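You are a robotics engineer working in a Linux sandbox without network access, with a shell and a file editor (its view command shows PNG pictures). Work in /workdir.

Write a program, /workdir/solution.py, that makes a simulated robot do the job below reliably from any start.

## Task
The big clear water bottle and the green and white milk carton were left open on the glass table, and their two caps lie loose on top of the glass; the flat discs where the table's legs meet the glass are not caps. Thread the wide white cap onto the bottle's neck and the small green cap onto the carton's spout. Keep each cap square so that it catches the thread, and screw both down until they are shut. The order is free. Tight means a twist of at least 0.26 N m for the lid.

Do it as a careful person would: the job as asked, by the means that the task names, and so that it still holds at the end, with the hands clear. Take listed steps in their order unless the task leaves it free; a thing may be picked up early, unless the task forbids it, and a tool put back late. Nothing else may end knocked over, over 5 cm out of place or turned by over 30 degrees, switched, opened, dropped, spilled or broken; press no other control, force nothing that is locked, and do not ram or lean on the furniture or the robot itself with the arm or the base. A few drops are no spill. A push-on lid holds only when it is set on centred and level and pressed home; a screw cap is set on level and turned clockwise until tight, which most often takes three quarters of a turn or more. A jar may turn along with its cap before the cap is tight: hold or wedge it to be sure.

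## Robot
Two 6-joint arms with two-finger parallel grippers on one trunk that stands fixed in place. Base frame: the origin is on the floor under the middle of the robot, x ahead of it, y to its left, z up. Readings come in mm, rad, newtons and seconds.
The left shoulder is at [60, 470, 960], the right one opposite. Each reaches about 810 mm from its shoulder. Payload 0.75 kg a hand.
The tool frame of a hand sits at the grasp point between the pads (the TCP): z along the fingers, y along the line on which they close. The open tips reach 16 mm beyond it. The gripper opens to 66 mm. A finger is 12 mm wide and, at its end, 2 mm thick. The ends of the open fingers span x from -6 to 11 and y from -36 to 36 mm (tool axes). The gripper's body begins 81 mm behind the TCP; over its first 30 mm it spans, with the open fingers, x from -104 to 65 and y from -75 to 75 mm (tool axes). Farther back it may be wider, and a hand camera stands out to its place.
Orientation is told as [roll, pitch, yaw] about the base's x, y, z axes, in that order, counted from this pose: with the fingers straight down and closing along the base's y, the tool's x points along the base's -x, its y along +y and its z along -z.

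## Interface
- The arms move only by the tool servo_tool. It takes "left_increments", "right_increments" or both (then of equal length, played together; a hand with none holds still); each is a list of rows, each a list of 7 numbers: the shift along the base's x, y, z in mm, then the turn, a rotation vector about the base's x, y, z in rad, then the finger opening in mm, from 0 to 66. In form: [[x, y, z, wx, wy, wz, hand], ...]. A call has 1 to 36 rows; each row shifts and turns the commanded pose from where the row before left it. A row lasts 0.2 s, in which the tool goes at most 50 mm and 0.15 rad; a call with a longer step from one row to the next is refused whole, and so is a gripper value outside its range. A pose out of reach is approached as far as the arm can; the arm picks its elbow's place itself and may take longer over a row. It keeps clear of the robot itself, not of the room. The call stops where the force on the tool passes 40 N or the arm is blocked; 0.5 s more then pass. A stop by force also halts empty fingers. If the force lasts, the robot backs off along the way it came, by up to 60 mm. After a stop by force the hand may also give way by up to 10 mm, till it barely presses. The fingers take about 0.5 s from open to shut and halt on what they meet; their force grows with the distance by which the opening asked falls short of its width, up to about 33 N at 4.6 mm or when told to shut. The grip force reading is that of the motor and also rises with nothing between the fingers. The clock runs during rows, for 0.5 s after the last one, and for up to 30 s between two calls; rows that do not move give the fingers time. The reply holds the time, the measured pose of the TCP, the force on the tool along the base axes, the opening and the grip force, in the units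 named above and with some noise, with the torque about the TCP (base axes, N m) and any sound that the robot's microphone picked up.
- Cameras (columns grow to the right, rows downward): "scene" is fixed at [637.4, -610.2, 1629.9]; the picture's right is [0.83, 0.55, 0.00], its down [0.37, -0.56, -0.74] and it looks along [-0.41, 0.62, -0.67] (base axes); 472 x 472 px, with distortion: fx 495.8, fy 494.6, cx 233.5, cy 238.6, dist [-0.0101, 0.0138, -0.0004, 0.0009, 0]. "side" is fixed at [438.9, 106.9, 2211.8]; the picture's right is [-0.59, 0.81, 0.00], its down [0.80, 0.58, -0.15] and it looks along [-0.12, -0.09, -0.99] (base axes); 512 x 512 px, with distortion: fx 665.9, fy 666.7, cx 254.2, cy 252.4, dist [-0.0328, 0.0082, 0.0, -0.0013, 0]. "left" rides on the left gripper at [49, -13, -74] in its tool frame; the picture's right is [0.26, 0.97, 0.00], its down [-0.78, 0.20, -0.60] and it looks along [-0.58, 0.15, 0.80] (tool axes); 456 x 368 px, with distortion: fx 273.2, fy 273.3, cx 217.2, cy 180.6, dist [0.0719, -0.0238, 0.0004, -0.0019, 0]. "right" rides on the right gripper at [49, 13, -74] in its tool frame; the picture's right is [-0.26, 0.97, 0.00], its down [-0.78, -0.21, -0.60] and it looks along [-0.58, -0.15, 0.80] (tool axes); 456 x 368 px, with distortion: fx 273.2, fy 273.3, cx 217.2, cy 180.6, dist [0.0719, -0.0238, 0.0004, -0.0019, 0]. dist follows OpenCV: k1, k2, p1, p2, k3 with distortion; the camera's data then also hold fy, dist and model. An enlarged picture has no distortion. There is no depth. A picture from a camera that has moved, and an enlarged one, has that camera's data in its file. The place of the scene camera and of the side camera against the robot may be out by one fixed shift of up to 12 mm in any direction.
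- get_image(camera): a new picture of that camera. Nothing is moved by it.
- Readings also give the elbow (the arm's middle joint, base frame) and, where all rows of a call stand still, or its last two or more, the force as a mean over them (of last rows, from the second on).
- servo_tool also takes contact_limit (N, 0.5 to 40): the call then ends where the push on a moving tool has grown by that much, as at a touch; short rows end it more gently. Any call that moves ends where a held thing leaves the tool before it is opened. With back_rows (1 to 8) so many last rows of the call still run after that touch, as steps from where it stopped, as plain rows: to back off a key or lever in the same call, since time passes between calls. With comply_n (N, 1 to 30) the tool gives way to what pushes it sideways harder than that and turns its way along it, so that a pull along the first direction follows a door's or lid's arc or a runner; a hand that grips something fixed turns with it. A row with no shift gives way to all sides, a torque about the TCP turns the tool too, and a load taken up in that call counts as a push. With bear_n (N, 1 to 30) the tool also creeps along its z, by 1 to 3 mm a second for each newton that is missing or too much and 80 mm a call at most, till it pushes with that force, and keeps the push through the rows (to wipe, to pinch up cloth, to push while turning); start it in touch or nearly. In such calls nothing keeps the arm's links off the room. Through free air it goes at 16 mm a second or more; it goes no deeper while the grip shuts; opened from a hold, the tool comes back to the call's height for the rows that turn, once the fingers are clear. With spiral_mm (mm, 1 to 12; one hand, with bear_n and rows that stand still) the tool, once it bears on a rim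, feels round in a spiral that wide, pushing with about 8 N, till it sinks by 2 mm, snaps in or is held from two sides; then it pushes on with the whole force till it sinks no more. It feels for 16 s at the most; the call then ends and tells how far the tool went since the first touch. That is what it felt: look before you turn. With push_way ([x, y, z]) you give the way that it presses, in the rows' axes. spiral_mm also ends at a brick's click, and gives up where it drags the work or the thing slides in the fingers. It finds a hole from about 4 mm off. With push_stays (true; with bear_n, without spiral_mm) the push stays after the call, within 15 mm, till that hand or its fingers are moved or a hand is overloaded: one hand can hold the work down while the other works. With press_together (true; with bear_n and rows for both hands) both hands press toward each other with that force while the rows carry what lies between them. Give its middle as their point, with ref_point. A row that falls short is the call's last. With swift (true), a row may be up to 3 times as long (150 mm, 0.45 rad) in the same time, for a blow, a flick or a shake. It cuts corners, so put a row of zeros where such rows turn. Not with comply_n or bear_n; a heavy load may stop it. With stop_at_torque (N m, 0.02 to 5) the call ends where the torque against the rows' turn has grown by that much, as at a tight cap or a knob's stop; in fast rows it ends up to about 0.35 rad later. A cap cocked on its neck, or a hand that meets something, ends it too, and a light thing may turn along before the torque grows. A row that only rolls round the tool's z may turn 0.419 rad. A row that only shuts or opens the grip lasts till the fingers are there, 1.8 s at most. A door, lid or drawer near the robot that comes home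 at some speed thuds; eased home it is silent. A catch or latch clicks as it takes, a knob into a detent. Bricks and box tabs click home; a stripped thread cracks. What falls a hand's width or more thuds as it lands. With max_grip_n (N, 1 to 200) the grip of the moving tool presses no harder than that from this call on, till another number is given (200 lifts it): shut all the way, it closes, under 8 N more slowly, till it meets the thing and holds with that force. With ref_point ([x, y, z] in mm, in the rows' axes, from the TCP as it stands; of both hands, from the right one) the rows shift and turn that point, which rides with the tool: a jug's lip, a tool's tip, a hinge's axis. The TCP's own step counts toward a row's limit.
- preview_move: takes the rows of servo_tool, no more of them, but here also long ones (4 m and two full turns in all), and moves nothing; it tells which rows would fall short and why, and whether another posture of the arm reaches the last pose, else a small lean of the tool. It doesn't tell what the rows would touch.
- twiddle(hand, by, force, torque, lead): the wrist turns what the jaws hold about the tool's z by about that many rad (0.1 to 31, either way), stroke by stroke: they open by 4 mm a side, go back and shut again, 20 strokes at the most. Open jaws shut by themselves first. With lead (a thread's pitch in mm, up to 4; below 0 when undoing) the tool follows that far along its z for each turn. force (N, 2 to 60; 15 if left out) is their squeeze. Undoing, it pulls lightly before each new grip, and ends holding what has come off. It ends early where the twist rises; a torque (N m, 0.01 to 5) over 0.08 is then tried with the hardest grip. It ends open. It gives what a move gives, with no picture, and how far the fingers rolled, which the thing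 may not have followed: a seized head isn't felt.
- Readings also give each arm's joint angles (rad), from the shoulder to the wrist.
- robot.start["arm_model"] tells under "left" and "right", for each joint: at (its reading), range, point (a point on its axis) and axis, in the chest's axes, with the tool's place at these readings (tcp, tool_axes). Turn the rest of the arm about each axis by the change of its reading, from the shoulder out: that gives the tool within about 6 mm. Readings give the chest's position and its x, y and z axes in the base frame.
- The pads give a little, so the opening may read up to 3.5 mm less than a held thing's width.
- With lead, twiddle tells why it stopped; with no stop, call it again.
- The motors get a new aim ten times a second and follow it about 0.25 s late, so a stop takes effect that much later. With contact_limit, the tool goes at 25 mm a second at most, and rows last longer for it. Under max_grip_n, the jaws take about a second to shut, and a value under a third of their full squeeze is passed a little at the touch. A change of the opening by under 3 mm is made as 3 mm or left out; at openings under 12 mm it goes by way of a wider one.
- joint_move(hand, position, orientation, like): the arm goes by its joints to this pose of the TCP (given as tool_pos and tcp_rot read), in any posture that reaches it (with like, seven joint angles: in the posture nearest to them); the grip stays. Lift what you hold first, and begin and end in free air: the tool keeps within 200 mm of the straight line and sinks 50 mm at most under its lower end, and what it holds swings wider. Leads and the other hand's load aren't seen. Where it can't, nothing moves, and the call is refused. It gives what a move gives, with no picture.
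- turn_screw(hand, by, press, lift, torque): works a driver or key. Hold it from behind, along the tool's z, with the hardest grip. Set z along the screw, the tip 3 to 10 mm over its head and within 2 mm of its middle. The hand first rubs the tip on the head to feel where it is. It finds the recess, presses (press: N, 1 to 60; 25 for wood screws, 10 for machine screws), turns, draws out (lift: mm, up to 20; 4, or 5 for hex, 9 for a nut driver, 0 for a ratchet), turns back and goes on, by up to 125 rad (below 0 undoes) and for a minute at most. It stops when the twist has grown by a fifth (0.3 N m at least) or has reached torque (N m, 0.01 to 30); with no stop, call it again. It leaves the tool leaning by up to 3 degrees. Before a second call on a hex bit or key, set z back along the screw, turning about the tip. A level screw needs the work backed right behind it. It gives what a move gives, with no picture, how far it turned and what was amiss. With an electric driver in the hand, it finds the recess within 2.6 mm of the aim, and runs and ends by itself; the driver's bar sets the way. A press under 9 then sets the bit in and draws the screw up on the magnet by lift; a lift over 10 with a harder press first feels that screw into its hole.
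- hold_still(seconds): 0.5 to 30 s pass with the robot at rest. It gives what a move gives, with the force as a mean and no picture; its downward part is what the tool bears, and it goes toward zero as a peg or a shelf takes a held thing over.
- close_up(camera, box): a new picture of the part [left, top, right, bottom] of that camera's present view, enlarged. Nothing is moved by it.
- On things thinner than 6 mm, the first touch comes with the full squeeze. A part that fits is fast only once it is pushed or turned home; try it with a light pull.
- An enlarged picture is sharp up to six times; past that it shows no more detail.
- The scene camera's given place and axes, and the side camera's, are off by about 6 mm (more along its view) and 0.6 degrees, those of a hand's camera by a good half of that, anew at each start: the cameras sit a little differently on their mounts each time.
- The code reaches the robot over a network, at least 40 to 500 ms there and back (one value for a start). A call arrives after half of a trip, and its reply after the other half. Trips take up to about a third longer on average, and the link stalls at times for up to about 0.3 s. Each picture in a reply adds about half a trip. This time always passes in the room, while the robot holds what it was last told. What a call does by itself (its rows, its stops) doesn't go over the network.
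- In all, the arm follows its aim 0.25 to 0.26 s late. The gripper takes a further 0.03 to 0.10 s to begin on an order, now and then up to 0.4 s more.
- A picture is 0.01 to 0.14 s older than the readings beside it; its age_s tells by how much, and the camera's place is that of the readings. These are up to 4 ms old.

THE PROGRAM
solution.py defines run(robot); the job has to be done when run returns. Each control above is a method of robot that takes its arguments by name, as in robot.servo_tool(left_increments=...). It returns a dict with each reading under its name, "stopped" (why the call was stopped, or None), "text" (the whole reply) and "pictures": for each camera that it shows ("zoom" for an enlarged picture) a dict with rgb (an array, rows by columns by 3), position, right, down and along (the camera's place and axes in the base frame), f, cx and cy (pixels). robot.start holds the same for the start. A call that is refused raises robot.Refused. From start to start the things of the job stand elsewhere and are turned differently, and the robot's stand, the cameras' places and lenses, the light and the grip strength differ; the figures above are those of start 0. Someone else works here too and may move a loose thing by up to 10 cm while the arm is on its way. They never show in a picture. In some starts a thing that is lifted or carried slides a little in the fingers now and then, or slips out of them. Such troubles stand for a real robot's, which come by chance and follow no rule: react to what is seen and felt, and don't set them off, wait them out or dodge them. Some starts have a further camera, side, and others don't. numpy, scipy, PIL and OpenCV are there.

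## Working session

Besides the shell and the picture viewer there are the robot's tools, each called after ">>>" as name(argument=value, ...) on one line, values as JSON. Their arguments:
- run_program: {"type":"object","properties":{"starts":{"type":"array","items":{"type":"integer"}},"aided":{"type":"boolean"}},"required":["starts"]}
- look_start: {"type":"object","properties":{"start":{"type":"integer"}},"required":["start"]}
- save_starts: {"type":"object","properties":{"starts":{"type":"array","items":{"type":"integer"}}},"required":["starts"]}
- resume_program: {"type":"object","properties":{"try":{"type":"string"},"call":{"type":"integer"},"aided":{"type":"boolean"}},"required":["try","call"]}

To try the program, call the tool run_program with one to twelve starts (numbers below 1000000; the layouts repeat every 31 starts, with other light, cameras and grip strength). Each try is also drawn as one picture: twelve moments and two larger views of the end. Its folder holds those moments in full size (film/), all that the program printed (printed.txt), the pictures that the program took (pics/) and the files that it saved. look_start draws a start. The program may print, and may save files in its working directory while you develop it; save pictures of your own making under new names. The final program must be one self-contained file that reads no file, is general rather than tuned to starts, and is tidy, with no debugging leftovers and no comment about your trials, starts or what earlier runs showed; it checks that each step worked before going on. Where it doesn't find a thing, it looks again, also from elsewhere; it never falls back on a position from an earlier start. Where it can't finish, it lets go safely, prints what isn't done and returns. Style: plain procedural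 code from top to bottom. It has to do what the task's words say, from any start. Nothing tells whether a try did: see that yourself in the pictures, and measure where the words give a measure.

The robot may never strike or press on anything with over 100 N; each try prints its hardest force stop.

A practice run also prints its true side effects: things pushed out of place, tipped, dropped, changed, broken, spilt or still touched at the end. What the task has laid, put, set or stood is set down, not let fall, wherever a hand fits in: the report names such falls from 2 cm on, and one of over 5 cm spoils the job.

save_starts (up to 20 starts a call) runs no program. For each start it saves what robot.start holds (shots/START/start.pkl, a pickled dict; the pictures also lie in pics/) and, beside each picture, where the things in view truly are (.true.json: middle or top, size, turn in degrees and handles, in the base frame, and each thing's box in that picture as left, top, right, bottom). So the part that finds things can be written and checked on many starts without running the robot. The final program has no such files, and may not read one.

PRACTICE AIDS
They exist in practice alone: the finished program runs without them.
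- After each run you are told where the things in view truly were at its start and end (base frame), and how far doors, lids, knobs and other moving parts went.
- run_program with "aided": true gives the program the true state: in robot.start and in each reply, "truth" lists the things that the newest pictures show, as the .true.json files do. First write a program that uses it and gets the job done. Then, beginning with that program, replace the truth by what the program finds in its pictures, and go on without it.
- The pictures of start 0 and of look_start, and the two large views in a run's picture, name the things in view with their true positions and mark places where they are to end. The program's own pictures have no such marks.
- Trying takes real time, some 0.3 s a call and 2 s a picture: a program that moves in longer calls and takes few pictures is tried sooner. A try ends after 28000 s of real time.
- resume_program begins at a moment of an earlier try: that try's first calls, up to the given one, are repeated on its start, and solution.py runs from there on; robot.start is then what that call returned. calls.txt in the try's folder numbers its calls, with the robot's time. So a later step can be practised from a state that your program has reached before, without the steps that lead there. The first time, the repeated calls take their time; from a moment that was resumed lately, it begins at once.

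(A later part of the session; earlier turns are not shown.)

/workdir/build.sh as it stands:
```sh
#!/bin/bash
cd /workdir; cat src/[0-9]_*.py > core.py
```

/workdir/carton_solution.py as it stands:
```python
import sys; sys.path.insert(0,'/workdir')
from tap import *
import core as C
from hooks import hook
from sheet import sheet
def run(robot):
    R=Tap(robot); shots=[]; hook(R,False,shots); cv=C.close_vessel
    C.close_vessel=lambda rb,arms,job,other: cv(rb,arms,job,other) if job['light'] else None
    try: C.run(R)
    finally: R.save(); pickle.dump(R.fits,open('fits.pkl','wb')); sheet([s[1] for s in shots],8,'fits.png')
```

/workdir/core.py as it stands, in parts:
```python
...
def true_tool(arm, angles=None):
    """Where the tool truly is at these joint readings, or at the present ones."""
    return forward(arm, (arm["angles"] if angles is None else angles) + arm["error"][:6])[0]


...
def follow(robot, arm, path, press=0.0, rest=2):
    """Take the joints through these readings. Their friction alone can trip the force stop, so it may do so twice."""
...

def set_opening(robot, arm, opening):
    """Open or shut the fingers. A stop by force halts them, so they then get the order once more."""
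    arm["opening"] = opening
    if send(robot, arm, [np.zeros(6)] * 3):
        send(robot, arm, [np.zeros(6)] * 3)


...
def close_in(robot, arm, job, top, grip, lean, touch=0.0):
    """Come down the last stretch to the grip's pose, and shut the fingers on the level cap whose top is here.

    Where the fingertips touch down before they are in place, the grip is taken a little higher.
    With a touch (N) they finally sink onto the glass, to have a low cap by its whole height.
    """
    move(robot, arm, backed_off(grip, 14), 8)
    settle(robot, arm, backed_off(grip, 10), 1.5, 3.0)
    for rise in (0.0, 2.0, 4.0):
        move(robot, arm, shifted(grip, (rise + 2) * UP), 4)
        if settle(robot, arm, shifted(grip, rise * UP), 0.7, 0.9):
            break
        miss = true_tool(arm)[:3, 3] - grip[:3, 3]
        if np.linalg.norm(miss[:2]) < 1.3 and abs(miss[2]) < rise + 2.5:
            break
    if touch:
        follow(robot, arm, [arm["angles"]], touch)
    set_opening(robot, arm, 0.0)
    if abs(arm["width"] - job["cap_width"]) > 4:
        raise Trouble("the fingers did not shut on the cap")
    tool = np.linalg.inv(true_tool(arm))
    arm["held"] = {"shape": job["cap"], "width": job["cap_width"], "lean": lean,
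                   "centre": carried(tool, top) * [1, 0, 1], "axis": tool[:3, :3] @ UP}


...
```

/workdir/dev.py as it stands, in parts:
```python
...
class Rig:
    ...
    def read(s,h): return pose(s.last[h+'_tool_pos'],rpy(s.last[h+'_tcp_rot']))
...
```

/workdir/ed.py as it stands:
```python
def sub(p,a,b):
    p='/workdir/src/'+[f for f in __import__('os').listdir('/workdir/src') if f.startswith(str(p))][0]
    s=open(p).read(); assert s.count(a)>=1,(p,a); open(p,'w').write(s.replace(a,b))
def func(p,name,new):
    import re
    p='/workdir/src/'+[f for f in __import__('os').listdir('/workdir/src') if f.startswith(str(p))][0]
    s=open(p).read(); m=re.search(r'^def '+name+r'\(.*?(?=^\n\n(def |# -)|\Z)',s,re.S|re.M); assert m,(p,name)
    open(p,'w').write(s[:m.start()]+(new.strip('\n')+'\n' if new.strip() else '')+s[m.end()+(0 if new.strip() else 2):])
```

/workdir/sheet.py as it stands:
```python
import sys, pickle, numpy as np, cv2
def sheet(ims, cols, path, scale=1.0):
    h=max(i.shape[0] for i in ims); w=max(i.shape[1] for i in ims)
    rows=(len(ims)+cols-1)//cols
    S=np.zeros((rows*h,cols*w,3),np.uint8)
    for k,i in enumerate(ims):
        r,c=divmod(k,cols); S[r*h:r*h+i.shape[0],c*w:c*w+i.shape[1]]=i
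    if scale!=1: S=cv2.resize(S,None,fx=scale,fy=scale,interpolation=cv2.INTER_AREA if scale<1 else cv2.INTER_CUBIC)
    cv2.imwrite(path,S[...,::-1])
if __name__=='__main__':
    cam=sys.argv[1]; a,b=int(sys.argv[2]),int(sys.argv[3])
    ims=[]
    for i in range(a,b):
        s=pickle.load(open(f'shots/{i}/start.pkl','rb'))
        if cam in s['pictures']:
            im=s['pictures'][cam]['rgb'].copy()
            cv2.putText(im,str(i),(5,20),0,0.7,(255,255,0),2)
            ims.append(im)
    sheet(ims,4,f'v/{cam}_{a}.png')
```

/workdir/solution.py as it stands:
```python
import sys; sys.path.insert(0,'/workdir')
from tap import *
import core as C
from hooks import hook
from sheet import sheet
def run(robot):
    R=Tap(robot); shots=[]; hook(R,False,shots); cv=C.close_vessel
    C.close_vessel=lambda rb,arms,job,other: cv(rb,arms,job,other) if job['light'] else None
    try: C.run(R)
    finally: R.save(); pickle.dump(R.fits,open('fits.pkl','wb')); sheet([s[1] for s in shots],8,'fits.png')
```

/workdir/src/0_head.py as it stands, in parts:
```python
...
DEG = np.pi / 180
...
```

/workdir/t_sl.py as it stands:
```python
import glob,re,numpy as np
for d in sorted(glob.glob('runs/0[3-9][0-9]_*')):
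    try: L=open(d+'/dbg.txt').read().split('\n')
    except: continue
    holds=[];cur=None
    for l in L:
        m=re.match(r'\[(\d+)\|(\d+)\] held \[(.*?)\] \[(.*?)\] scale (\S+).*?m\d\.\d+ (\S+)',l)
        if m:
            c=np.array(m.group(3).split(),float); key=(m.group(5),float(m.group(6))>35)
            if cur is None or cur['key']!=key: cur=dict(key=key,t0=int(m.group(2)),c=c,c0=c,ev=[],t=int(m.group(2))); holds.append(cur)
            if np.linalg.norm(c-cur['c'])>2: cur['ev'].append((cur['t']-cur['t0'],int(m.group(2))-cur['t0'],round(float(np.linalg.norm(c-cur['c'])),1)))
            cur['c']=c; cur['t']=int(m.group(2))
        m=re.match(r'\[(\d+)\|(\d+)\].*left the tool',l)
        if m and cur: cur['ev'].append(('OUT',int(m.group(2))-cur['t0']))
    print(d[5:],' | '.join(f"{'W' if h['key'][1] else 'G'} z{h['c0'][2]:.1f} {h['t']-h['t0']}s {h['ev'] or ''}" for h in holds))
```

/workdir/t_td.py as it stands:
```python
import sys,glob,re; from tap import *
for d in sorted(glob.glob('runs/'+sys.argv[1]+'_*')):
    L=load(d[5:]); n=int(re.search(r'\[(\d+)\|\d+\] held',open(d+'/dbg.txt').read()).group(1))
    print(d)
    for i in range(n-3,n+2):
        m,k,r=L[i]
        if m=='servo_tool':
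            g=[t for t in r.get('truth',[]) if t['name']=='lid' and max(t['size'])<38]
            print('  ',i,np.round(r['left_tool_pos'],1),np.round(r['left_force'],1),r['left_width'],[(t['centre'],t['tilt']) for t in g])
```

>>> run_program(starts=[9425,94,2671,9839,7837,10650], aided=true)

```text
start 9425: the program ran to its end; ended at 180 s after 127 calls; force stops 0; side effects: none; picture: runs/066_start9425/film.png
truly, at the start (base frame, mm): big water bottle middle [430.0, -50.0, 894.0], turned -90.0 degrees; milk carton middle [480.0, 134.0, 866.0], turned 98.0 degrees; lid middle [310.0, -180.0, 764.0], turned -90.0 degrees; lid middle [290.0, 50.0, 755.0], turned -90.0 degrees
truly, at the end (base frame, mm): big water bottle middle [430.0, -50.0, 894.0], turned -90.0 degrees; milk carton middle [467.0, 159.0, 866.0], turned 98.0 degrees; lid middle [467.0, 159.0, 981.0], turned 113.0 degrees
Done: the green cap on the carton is shut, with a twist of 0.37 N m.
Done: the white cap on the bottle is shut, with a twist of 0.00 N m.

start 94: the program ran to its end; ended at 195 s after 126 calls; force stops 0; side effects: none; picture: runs/066_start94/film.png
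truly, at the start (base frame, mm): big water bottle middle [430.0, -50.0, 894.0], turned -90.0 degrees; milk carton middle [480.0, 134.0, 866.0], turned 97.0 degrees; lid middle [310.0, -180.0, 764.0], turned -90.0 degrees; lid middle [290.0, 50.0, 755.0], turned -90.0 degrees
truly, at the end (base frame, mm): big water bottle middle [430.0, -50.0, 894.0], turned -90.0 degrees; milk carton middle [462.0, 155.0, 866.0], turned 97.0 degrees; lid middle [462.0, 155.0, 981.0], turned 105.0 degrees
Done: the green cap on the carton is shut, with a twist of 0.36 N m.
Done: the white cap on the bottle is shut, with a twist of 0.00 N m.

start 2671: the program ran to its end; ended at 188 s after 119 calls; force stops 0; side effects: none; picture: runs/066_start2671/film.png
truly, at the start (base frame, mm): big water bottle middle [480.0, 0.0, 894.0], turned -90.0 degrees; milk carton middle [331.0, 195.0, 866.0], turned 5.0 degrees; lid middle [360.0, -130.0, 764.0], turned -90.0 degrees; lid middle [340.0, 100.0, 755.0], turned -90.0 degrees
truly, at the end (base frame, mm): big water bottle middle [480.0, 0.0, 894.0], turned -90.0 degrees; milk carton middle [329.0, 199.0, 866.0], turned 4.0 degrees; lid middle [329.0, 199.0, 981.0], turned 83.0 degrees
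Done: the green cap on the carton is shut, with a twist of 0.41 N m.
Done: the white cap on the bottle is shut, with a twist of 0.00 N m.

start 9839: the program ran to its end; ended at 220 s after 114 calls; force stops 0; side effects: none; picture: runs/066_start9839/film.png
truly, at the start (base frame, mm): big water bottle middle [430.0, 50.0, 894.0], turned -90.0 degrees; milk carton middle [525.0, 255.0, 866.0], turned 171.0 degrees; lid middle [290.0, 150.0, 755.0], turned -90.0 degrees
truly, at the end (base frame, mm): big water bottle middle [430.0, 50.0, 894.0], turned -90.0 degrees; milk carton middle [504.0, 269.0, 866.0], turned 170.0 degrees; lid middle [504.0, 269.0, 981.0], turned 104.0 degrees
Done: the green cap on the carton is shut, with a twist of 0.44 N m.
Done: the white cap on the bottle is shut, with a twist of 0.00 N m.

start 7837: the program ran to its end; ended at 180 s after 127 calls; force stops 0; side effects: none; picture: runs/066_start7837/film.png
truly, at the start (base frame, mm): big water bottle middle [430.0, 0.0, 894.0], turned -90.0 degrees; milk carton middle [322.0, 238.0, 866.0], turned 45.0 degrees; lid middle [310.0, -130.0, 764.0], turned -90.0 degrees; lid middle [290.0, 100.0, 755.0], turned -90.0 degrees
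truly, at the end (base frame, mm): big water bottle middle [430.0, 0.0, 894.0], turned -90.0 degrees; milk carton middle [319.0, 242.0, 866.0], turned 44.0 degrees; lid middle [319.0, 242.0, 981.0], turned -101.0 degrees
Done: the green cap on the carton is shut, with a twist of 0.34 N m.
Done: the white cap on the bottle is shut, with a twist of 0.00 N m.

start 10650: the program ran to its end; ended at 208 s after 130 calls; force stops 0; side effects: none; picture: runs/066_start10650/film.png
truly, at the start (base frame, mm): big water bottle middle [430.0, 0.0, 894.0], turned -90.0 degrees; milk carton middle [474.0, 165.0, 866.0], turned -162.0 degrees; lid middle [290.0, 100.0, 755.0], turned -90.0 degrees
truly, at the end (base frame, mm): big water bottle middle [430.0, 0.0, 894.0], turned -90.0 degrees; milk carton middle [457.0, 186.0, 866.0], turned -163.0 degrees; lid middle [457.0, 186.0, 981.0], turned 104.0 degrees
Done: the green cap on the carton is shut, with a twist of 0.34 N m.
Done: the white cap on the bottle is shut, with a twist of 0.00 N m.
```

```bash
cd /workdir; python t_sl.py | tail -6; python t_hook.py 066; python t_td.py 066; grep -h "settle\|WRING" runs/066_*/dbg.txt | cut -c1-160
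```

```text
066_start10650 G z8.0 9s 
066_start2671 G z9.0 8s 
066_start7837 G z6.4 13s [(2, 13, 5.1)]
066_start94 G z9.0 9s 
066_start9425 G z8.9 8s 
066_start9839 G z7.1 11s 
066_start10650 gc ok    | bel out 10.5 side 0.1 h -1.0  true out 9 side 2 h -1.3 drag 0 t0 | bel out 1.2 side 0.1 h 1.6  true out -1 side 1 h 1.7 drag 2 t1
066_start2671 gc ok    | bel out 10.2 side 0.5 h 4.2  true out 7 side 1 h 5.7 drag 0 t0 | bel out 0.7 side 0.5 h 0.4  true out -3 side 1 h 1.7 drag 2 t1
066_start7837 gc ok    | bel out 9.5 side 0.7 h 4.0  true out 9 side 1 h 3.7 drag 0 t0 | bel out 2.3 side 0.7 h 3.8  true out 1 side 1 h 3.7 drag 0 t0
066_start94 gc ok    | bel out 8.8 side -1.2 h 4.3  true out 8 side 1 h 4.7 drag 0 t0 | bel out 2.9 side -1.2 h -0.5  true out 2 side 1 h -0.3 drag 0 t0
066_start9425 gc ok    | bel out 9.7 side 0.4 h 2.7  true out 9 side 2 h 2.7 drag 0 t0 | bel out 2.0 side 0.4 h 0.3  true out 1 side 2 h 0.7 drag 2 t1
066_start9839 gc ok    | bel out 9.3 side -1.3 h 4.6  true out 8 side -1 h 4.7 drag 0 t0 | bel out 2.4 side -1.3 h -0.2  true out 1 side -0 h 0.7 drag 1 t1
runs/066_start10650
   42 [293.4 106.8 768.2] [  7.4 -11.2  -6.6] 44.8 [([290.0, 100.0, 755.0], 0)]
   43 [293.2 108.  765.8] [ 2.7 -1.5 11.6] 45.2 [([290.0, 100.0, 755.0], 0)]
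   44 [292.6 107.8 765.8] [-3.1  5.8  8.2] 26.0 [([290.0, 100.0, 756.0], 0)]
   46 [295.3 107.2 783.5] [ 5.  -4.5 -8.1] 26.0 [([293.0, 99.0, 774.0], 0)]
runs/066_start2671
   33 [339.5  93.5 774.6] [-7.  11.8  4.8] 45.1 [([340.0, 100.0, 755.0], 0)]
   34 [339.2  94.1 772.2] [-2.5  4.   6.9] 45.1 [([340.0, 100.0, 755.0], 0)]
   35 [339.5  93.6 772.1] [-2.8  5.9  6.7] 26.2 [([340.0, 99.0, 756.0], 0)]
   37 [340.3  91.8 789. ] [  5.9 -12.2  -7.4] 26.2 [([341.0, 97.0, 773.0], 0)]
runs/066_start7837
   36 [288.7 100.7 768.5] [-0.9  3.9  3.1] 45.1 [([290.0, 100.0, 755.0], 0)]
   37 [288.6 100.7 768.3] [-1.9  3.4 12.3] 44.8 [([290.0, 100.0, 755.0], 0)]
   38 [289.3  99.8 768.1] [ 3.8 -5.6 13. ] 26.0 [([291.0, 99.0, 756.0], 0)]
   40 [291.4  95.7 787.9] [ 3.3 -4.3 -9.1] 26.0 [([293.0, 95.0, 775.0], 1)]
runs/066_start94
   36 [290.7  51.8 763.6] [-6.6 11.1  4.7] 45.0 [([290.0, 50.0, 755.0], 0)]
   37 [291.   51.5 763.5] [-4.   6.1 10.5] 44.8 [([290.0, 50.0, 755.0], 0)]
   38 [292.2  51.6 763.3] [ 0.9  2.4 12.7] 26.0 [([292.0, 49.0, 756.0], 0)]
   40 [292.6  49.6 784.2] [ 4.6 -6.1 -8.5] 26.0 [([293.0, 48.0, 777.0], 1)]
runs/066_start9425
   39 [291.4  53.  763.5] [0.  1.  0.5] 45.3 [([290.0, 50.0, 755.0], 0)]
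   40 [291.9  52.9 763.4] [ 4.  -2.9 12.9] 45.6 [([290.0, 50.0, 755.0], 0)]
   41 [290.2  53.5 763.2] [-2.   2.6 12. ] 26.1 [([289.0, 51.0, 756.0], 0)]
   43 [292.3  52.4 783.1] [-3.4  2.5 -8.9] 26.1 [([292.0, 50.0, 776.0], 1)]
runs/066_start9839
   32 [290.7 156.2 768. ] [-3.1  4.6  3.8] 45.0 [([290.0, 150.0, 755.0], 0)]
   33 [290.3 156.8 766.4] [ 3.6  0.3 12.6] 44.8 [([290.0, 150.0, 755.0], 0)]
   34 [291.3 156.8 766.5] [-5.4  6.1 10.8] 26.2 [([291.0, 150.0, 756.0], 0)]
   36 [292.2 156.2 782.8] [  2.1  -2.1 -10.8] 26.2 [([292.0, 149.0, 772.0], 0)]
[42|76] settle False 8 [ 0.76 -0.86  1.83] [ 0.18 -0.19 -0.14]
[122|194] WRING  [467.3 179.1 988.5] tw 0.34 rel 271 turned 281 along 25 gc[457, 183, 981] y79 t0 carton[457, 182, 866] y173 t0
[111|175] WRING  [332.2 197.6 988.1] tw 0.41 rel 271 turned 274 along 26 gc[328, 200, 981] y57 t0 carton[328, 200, 866] y-21 t0
[119|169] WRING  [315.6 248.4 987.7] tw 0.34 rel 270 turned 276 along 31 gc[318, 244, 981] y-131 t0 carton[318, 244, 866] y14 t0
[118|182] WRING  [455.6 152.7 989.6] tw 0.36 rel 269 turned 277 along 14 gc[460, 156, 981] y91 t0 carton[460, 156, 866] y83 t0
[117|166] WRING  [461.5 156.5 989.1] tw 0.37 rel 271 turned 273 along 39 gc[466, 160, 981] y74 t0 carton[466, 160, 866] y59 t0
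[106|203] WRING  [513.5 270.9 987.3] tw 0.44 rel 270 turned 271 along 32 gc[502, 271, 981] y73 t0 carton[501, 271, 866] y139 t0
```

```bash
cd /workdir && python - <<'EOF'
from ed import *
sub(7,'''    if touch:
        follow(robot, arm, [arm["angles"]], touch)
''','''    if touch:
        touch_down(robot, arm, touch)
''')
sub(4,'''def set_opening(''','''def touch_down(robot, arm, force):
    """Let the hand sink under a light push till it rests on what lies just below it."""
    for _ in range(3):
        height = true_tool(arm)[2, 3]
        follow(robot, arm, [arm["angles"]], force)
        if true_tool(arm)[2, 3] > height - 1:
            return


def set_opening(''')
EOF
./build.sh; cp core.py core67.py; cp carton_solution.py solution.py
```

```text
(no output)
```

>>> run_program(starts=[2671,9839], aided=true)

```text
start 2671: the program ran to its end; ended at 202 s after 134 calls; force stops 0; side effects: none; picture: runs/067_start2671/film.png
truly, at the start (base frame, mm): big water bottle middle [480.0, 0.0, 894.0], turned -90.0 degrees; milk carton middle [331.0, 195.0, 866.0], turned 5.0 degrees; lid middle [360.0, -130.0, 764.0], turned -90.0 degrees; lid middle [340.0, 100.0, 755.0], turned -90.0 degrees
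truly, at the end (base frame, mm): big water bottle middle [480.0, 0.0, 894.0], turned -90.0 degrees; milk carton middle [333.0, 194.0, 866.0], turned 3.0 degrees; lid middle [333.0, 194.0, 981.0], turned -123.0 degrees
Done: the green cap on the carton is shut, with a twist of 0.42 N m.
Done: the white cap on the bottle is shut, with a twist of 0.00 N m.

start 9839: the program ran to its end; ended at 228 s after 120 calls; force stops 0; side effects: none; picture: runs/067_start9839/film.png
truly, at the start (base frame, mm): big water bottle middle [430.0, 50.0, 894.0], turned -90.0 degrees; milk carton middle [525.0, 255.0, 866.0], turned 171.0 degrees; lid middle [290.0, 150.0, 755.0], turned -90.0 degrees
truly, at the end (base frame, mm): big water bottle middle [430.0, 50.0, 894.0], turned -90.0 degrees; milk carton middle [501.0, 268.0, 866.0], turned 170.0 degrees; lid middle [501.0, 268.0, 981.0], turned 115.0 degrees
Done: the green cap on the carton is shut, with a twist of 0.39 N m.
Done: the white cap on the bottle is shut, with a twist of 0.00 N m.
```

```bash
cd /workdir; python t_sl.py | tail -2; python t_hook.py 067; sed -i 's/range(n-3,n+2)/range(n-5,n+2)/' t_td.py; python t_td.py 067; sed -n 1,100p core.py
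```

```text
067_start2671 G z4.7 13s 
067_start9839 G z7.3 10s 
067_start2671 gc ok    | bel out 9.1 side 2.2 h 0.3  true out 6 side 1 h 0.7 drag 0 t0 | bel out 2.3 side 2.2 h -2.5  true out -1 side 1 h -2.3 drag 1 t1
067_start9839 gc ok    | bel out 9.0 side -0.1 h 5.7  true out 8 side 0 h 6.7 drag 0 t0 | bel out 2.8 side -0.1 h 3.5  true out 2 side -0 h 3.7 drag 0 t0
runs/067_start2671
   38 [341.   93.8 774.3] [-2.9  8.1  3. ] 45.1 [([340.0, 100.0, 755.0], 0)]
   39 [342.1  94.3 774. ] [-3.6  5.7  1.4] 45.1 [([340.0, 100.0, 755.0], 0)]
   40 [340.9  96.2 769.4] [-0.1 -1.3  8.9] 45.1 [([340.0, 100.0, 755.0], 0)]
   41 [340.9  96.1 769.5] [-3.5  8.   7.3] 45.1 [([340.0, 100.0, 755.0], 0)]
   42 [340.4  96.3 769.4] [-1.   2.8  8.9] 26.2 [([338.0, 101.0, 756.0], 0)]
   44 [340.6  93.6 788.3] [-1.1  2.2 -8.5] 26.2 [([339.0, 98.0, 775.0], 1)]
runs/067_start9839
   36 [290.4 154.6 768.6] [-5.5  4.5  5.9] 45.0 [([290.0, 150.0, 755.0], 0)]
   37 [291.8 155.6 768.3] [-4.9  3.8  3.9] 45.0 [([290.0, 150.0, 755.0], 0)]
   38 [292.  156.1 766.8] [-2.9  1.7 12.4] 44.5 [([290.0, 150.0, 755.0], 0)]
   39 [292.  156.1 766.8] [-0.7  1.2  9.7] 44.4 [([290.0, 150.0, 755.0], 0)]
   40 [292.2 156.1 766.7] [ 0.3  1.3 11. ] 26.2 [([291.0, 150.0, 756.0], 0)]
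   42 [296.3 152.7 788.8] [-0.6  1.5 -9.5] 26.2 [([295.0, 146.0, 779.0], 1)]
"""Screw the green cap onto the milk carton and the white cap onto the water bottle.

Lengths are in mm and angles in rad, in the base frame. A round thing's place is the middle of its top.
The hand cameras find the things, and also show how the arms truly lie against their readings.
"""
from contextlib import suppress

import cv2
import numpy as np
from scipy.spatial.transform import Rotation

DEG = np.pi / 180
UP = np.array([0.0, 0.0, 1.0])
FINGERS_DOWN = np.diag([-1.0, 1.0, -1.0])
TABLE = 750.0
TABLE_CORNER, CELL, CELLS = np.array([180.0, -400.0]), 2.0, (252, 420)

# The arm: waist, shoulder, elbow, forearm, wrist and roll; at zero it points straight up.
JOINT_AXES = np.eye(3)[[2, 1, 1, 2, 1, 2]]
LOWEST = np.array([-2.0, -1.2, 0.55, -2.9, 0.35, -2.9])
HIGHEST = np.array([2.0, 1.35, 2.6, 2.9, 2.12, 2.9])
PLAY = np.array([2.8, 23.0, 7.0, 2.0, 2.0, 4.0]) / 1000
SAG = np.array([0.0, 24.0, 7.0, 0.0, 0.0, 0.0]) / 1000
FRICTION = np.array([0.7, 3.45, 2.2, 0.13, 0.42, 0.08])
REST_TORQUE = np.array([0.0, 0.8, 0.2, 0.0, 0.0, 0.0])
FINEST = np.array([0.3, 0.6, 0.6, 1.0, 1.0, 2.0]) / 1000
FINEST_PRESSING = np.array([0.3, 6.0, 3.0, 1.0, 1.0, 2.0]) / 1000
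PRESSING_WAY = np.array([0.0, 0.9, 0.0, 0.0, 0.0, 0.0])
ERROR_SPREAD = np.r_[np.array([1.2, 0.4, 0.4, 2.5, 2.0, 2.5]) * DEG, [0.3 * DEG] * 3, [3.5] * 3]
WIDE_OPEN = 66.0
FINGERTIPS = 16.0

# Balls (x, y, z, radius in the tool frame) that cover the gripper's body and one shut finger.
HAND_BALLS = np.array([(0, y, -103, 26) for y in (-52, -18, 18, 52)] + [(48, y, -88, 24) for y in (-16, 16)]
                      + [(-88, 0, -115, 30), (-50, 0, -115, 28), (0, 0, -135, 42), (0, 0, -170, 38), (0, 0, -200, 38)])
FINGER_BALLS = np.array([(0, 1, 10, 6), (2, 6, -12, 11), (3, 12, -35, 17), (3, 16, -60, 22)])
FINGER_CORNERS = np.array([(x, y, 17) for x in (-7, 7) for y in (0, 3)] + [(x, y, -52) for x in (-18, 25) for y in (0, 35)])
DECK_FRONT, DECK_TOP = 205.0, 833.0
ABOVE_CAPS = 1010.0
PARKED = np.array([240.0, 0.0, 200.0])

# Poses of the left hand (x, y, z, lean and roll in degrees) that overlook the table; the right one mirrors them.
LOOKOUTS = [(260, 90, 1300, 40, -140), (290, 150, 1340, 50, -150), (410, 330, 1310, 55, 150),
            (240, 440, 1330, 40, 160), (270, 420, 1350, 50, -160)]

# Views of a neck, in degrees: the hand's least lean, its azimuth from the arm's, and its roll.
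STUDIES = [(0, 0, 130), (35, 25, 60), (0, 0, -130), (35, -25, -30), (0, 0, 0)]

# An outline is that of a stack of circles (radius, height), across which a colour measure falls (1) or rises (-1).
WHITE_CAP = {"outlines": [([(22.7, -28.1), (22.7, -1.1), (21.4, 0.0)], "white", 1)], "height": TABLE + 28.2, "bright": True}
GREEN_CAP = {"outlines": [([(13.55, -11.8), (12.85, -1.7), (11.7, 0.0)], "green", 1)], "height": TABLE + 11.3}
COLLAR = {"outlines": [([(22.75, -2.0), (22.75, -0.4)], "white", 1), ([(19.8, 0.0)], "white", -1)], "height": TABLE + 260.6}
SPOUT = {"outlines": [([(16.15, -10.1)], "white", 1), ([(16.15, -10.1)], "green", -1), ([(9.4, 0.0)], "white", -1)],
         "height": TABLE + 232.7}
CAPPED_SPOUT = {"outlines": GREEN_CAP["outlines"] + [([(16.15, -14.6)], "white", 1)],
                "height": TABLE + 237.0, "visible": 0.7}
CAPPED_BOTTLE = {"outlines": WHITE_CAP["outlines"] + [([(22.75, -34.0), (22.7, -1.1), (21.4, 0.0)], "white", 1)],
                 "height": TABLE + 292.5, "reversed": 0.6}

# body: upright prisms (half side of a square, rounding, top) that cover the vessel.
# rim: the mouth's height over the neck's mark. sink: how far the cap drops over the mouth before it is turned.
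# tip: how far the cap is tipped to hook it over the mouth. pinch: where along the tool's z the cap is held.
# tip_gap: how far the fingertips stay above the cap's foot. rise: how much higher they take it on the neck.
# touch: the force (N) with which the fingertips rest on the glass when they take the loose cap.
# shut_twist: the twist (N m) at the thread's end. hardest_at: the turn under strain from which the press is hardest.
# boxy: the vessel's top is square. light: one hand may lift the vessel by its cap.
CARTON = {"name": "the green cap on the carton", "cap": GREEN_CAP, "neck": SPOUT, "capped": CAPPED_SPOUT,
          "cap_height": 11.8, "cap_width": 26.0, "body": [(30, 6, 978), (0, 16, 992)],
          "rim": 0.0, "sink": 5.5, "tip": 26 * DEG, "opening": 45.0, "pinch": 11.0, "tip_gap": 3.0, "rise": 1.0,
          "touch": 3.5, "shut_twist": 0.29, "hardest_at": 18 * DEG, "boxy": True, "light": True}
BOTTLE = {"name": "the white cap on the bottle", "cap": WHITE_CAP, "neck": COLLAR, "capped": CAPPED_BOTTLE,
          "cap_height": 28.5, "cap_width": 45.0, "body": [(0, 75, 955), (0, 58, 975), (0, 42, 995), (0, 24, 1046)],
          "rim": 28.0, "sink": 23.0, "tip": 18 * DEG, "opening": WIDE_OPEN, "pinch": 3.0, "tip_gap": 4.0, "rise": 0.0,
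          "touch": 0.0, "shut_twist": 0.52, "hardest_at": 56 * DEG, "boxy": False, "light": False}
BOX_TOP = TABLE + 221.0
MAP_STEPS = np.arange(-55, 55.1, 0.5)

# The way of a cap's foot onto the mouth: how far toward its low side, how high over the mouth, and which share of its tip.
HOOK = [(4.0, 10.0, 1.0), (4.0, 3.0, 1.0), (-3.5, 2.5, 1.0), (-3.5, -1.5, 0.7), (-3.0, -4.5, 0.35), (-2.0, -7.5, 0.0)]

# Tries at setting a cap on: the offset from the measured mouth, and how far short of its full depth it may stay.
SEATINGS = [((0, 0, 0), 2.5), ((0, 0, 0), 3.0), ((0, 2, 0), 3.5), ((0, -2, 0), 3.5), ((0, 0, -1.5), 5.0)]
THREAD, FREE_RUN, CAUGHT = 270 * DEG, 240 * DEG, 70 * DEG
THREAD_DEPTH = 3.0
EASED, LIGHT_PRESS, HARD_PRESS, HARDEST_PRESS = 2.0, 6.0, 22.0, 27.0
TIGHT = 0.26
GRIP_GIVE = 5 * DEG
EASY_ELBOW = 1.0
EASY_REACH, LONGEST_SHIFT = 490.0, 25.0
TEST_LIFT = 18.0
ATTEMPTS = 4
IN_SIGHT = np.array([8.0, 0.0, 95.0])
BACK_OFF = 45.0
HEIGHT_SPREAD = 2.0
FAR_EDGE, NEAR_EDGE = 0.06, 0.2


class Trouble(Exception):
    """A step did not work; the text tells which."""
```

```bash
cd /workdir && python - <<'EOF'
from ed import *
s=open('src/0_head.py').read()
a=s.index('THREAD, FREE_RUN, CAUGHT'); b=s.index('\n\nclass Trouble')
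s=s[:a]+'''ATTEMPTS = 4

# The thread: its whole turn, the part that runs freely, the turn by which it holds, and how far the cap sinks along it.
THREAD, FREE_RUN, CAUGHT = 270 * DEG, 240 * DEG, 70 * DEG
THREAD_DEPTH = 3.0
TIGHT = 0.26
GRIP_GIVE = 5 * DEG
TEST_LIFT = 18.0

# Downward pushes (N) on a cap; the hard ones keep the vessel from turning along on the glass.
EASED, LIGHT_PRESS, HARD_PRESS, HARDEST_PRESS = 2.0, 6.0, 22.0, 27.0

# The elbow's bend and the reach at which the arm still moves finely, and how far a vessel may be brought nearer.
EASY_ELBOW, EASY_REACH, LONGEST_SHIFT = 1.0, 490.0, 25.0
BACK_OFF = 45.0

# Where in the tool frame a thing is well seen, how well the heights are known, and the colour steps of a clear edge.
IN_SIGHT = np.array([8.0, 0.0, 95.0])
HEIGHT_SPREAD = 2.0
FAR_EDGE, NEAR_EDGE = 0.06, 0.2
'''+s[b:]
s=s.replace('''# The arm: waist, shoulder, elbow, forearm, wrist and roll; at zero it points straight up.
''','''# The arm: waist, shoulder, elbow, forearm, wrist and roll; at zero it points straight up.
# A joint sticks till its command leads by its play, which takes its friction (N m); no step under the finest is asked of it.
''')
open('src/0_head.py','w').write(s)
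EOF
./build.sh; awk 'length>125{print NR": "length": "$0}' core.py; cp core.py core68.py; cp core.py solution.py; python -c "import solution"; grep -n "open(\|pickle\|truth\|start[0-9]\|TODO" solution.py; python -c "
print([ (31*(700+k*17)+l) for k,l in enumerate([27,3,5,8,1,29,6,18,21,2,11,16])])"
```

```text
[21727, 22230, 22759, 23289, 23809, 24364, 24868, 25407, 25937, 26445, 26981, 27513]
```

```bash
cd /workdir && ls; cmp core.py solution.py && echo same; cmp core68.py solution.py && echo same68; wc solution.py; ls runs | tail -20
```

```text
__pycache__
att.pkl
attfit.py
attfit2.py
ba.py
build.sh
cal0.py
calls.py
carton_solution.py
comp.py
comp2.py
comp3.py
core.py
core33.py
core35.py
core36.py
core39.py
core42.py
core43.py
core45.py
core47.py
core48.py
core49.py
core50.py
core51.py
core53.py
core55.py
core56.py
core58.py
core67.py
core68.py
cover.py
cover2.py
cover3.py
det.py
dev.py
dev_solution.py
e1.py
e2.py
e3.py
ed.py
err20.pkl
err26.pkl
fault_solution.py
fitsio.py
fm.py
ft.py
geo.py
geo2.py
grab.py
hook_solution.py
hooks.py
jerr.py
jtau.py
keep.pkl
kin.py
layouts.py
lines.py
old
peek_solution.py
pics
pics.py
plan0.py
plan1.py
plays.py
ps.py
rep.py
runs
sc.pkl
sc1.py
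sc2.py
seq.py
sh.pkl
sh2.pkl
sheet.py
shots
show.py
solution.py
src
start0
stops.py
t.png
t1.png
t_al.py
t_c.py
t_c2.py
t_c3.py
t_c4.py
t_c5.py
t_c6.py
t_cap.py
t_cap2.py
t_desc.py
t_g.py
t_geo.py
t_h3.py
t_h4.py
t_hang.py
t_hang2.py
t_held.py
t_held2.py
t_hook.py
t_lay.py
t_meas.py
t_plan.py
t_sl.py
t_sq.py
t_sq2.py
t_tare.py
t_td.py
t_tw.py
t_up.py
tab.py
tap.py
tq.py
v
walk.py
wk.py
wk2.py
wk3.py
zs.py
same
same68
 1335  8859 67671 solution.py
058_start8241
058_start8646
058_start9051
058_start9425
058_start9839
059_start7837
060_start2234
061_start2889
062_start9051
063_start9425
064_start9425
065_start9425
066_start10650
066_start2671
066_start7837
066_start94
066_start9425
066_start9839
067_start2671
067_start9839
```

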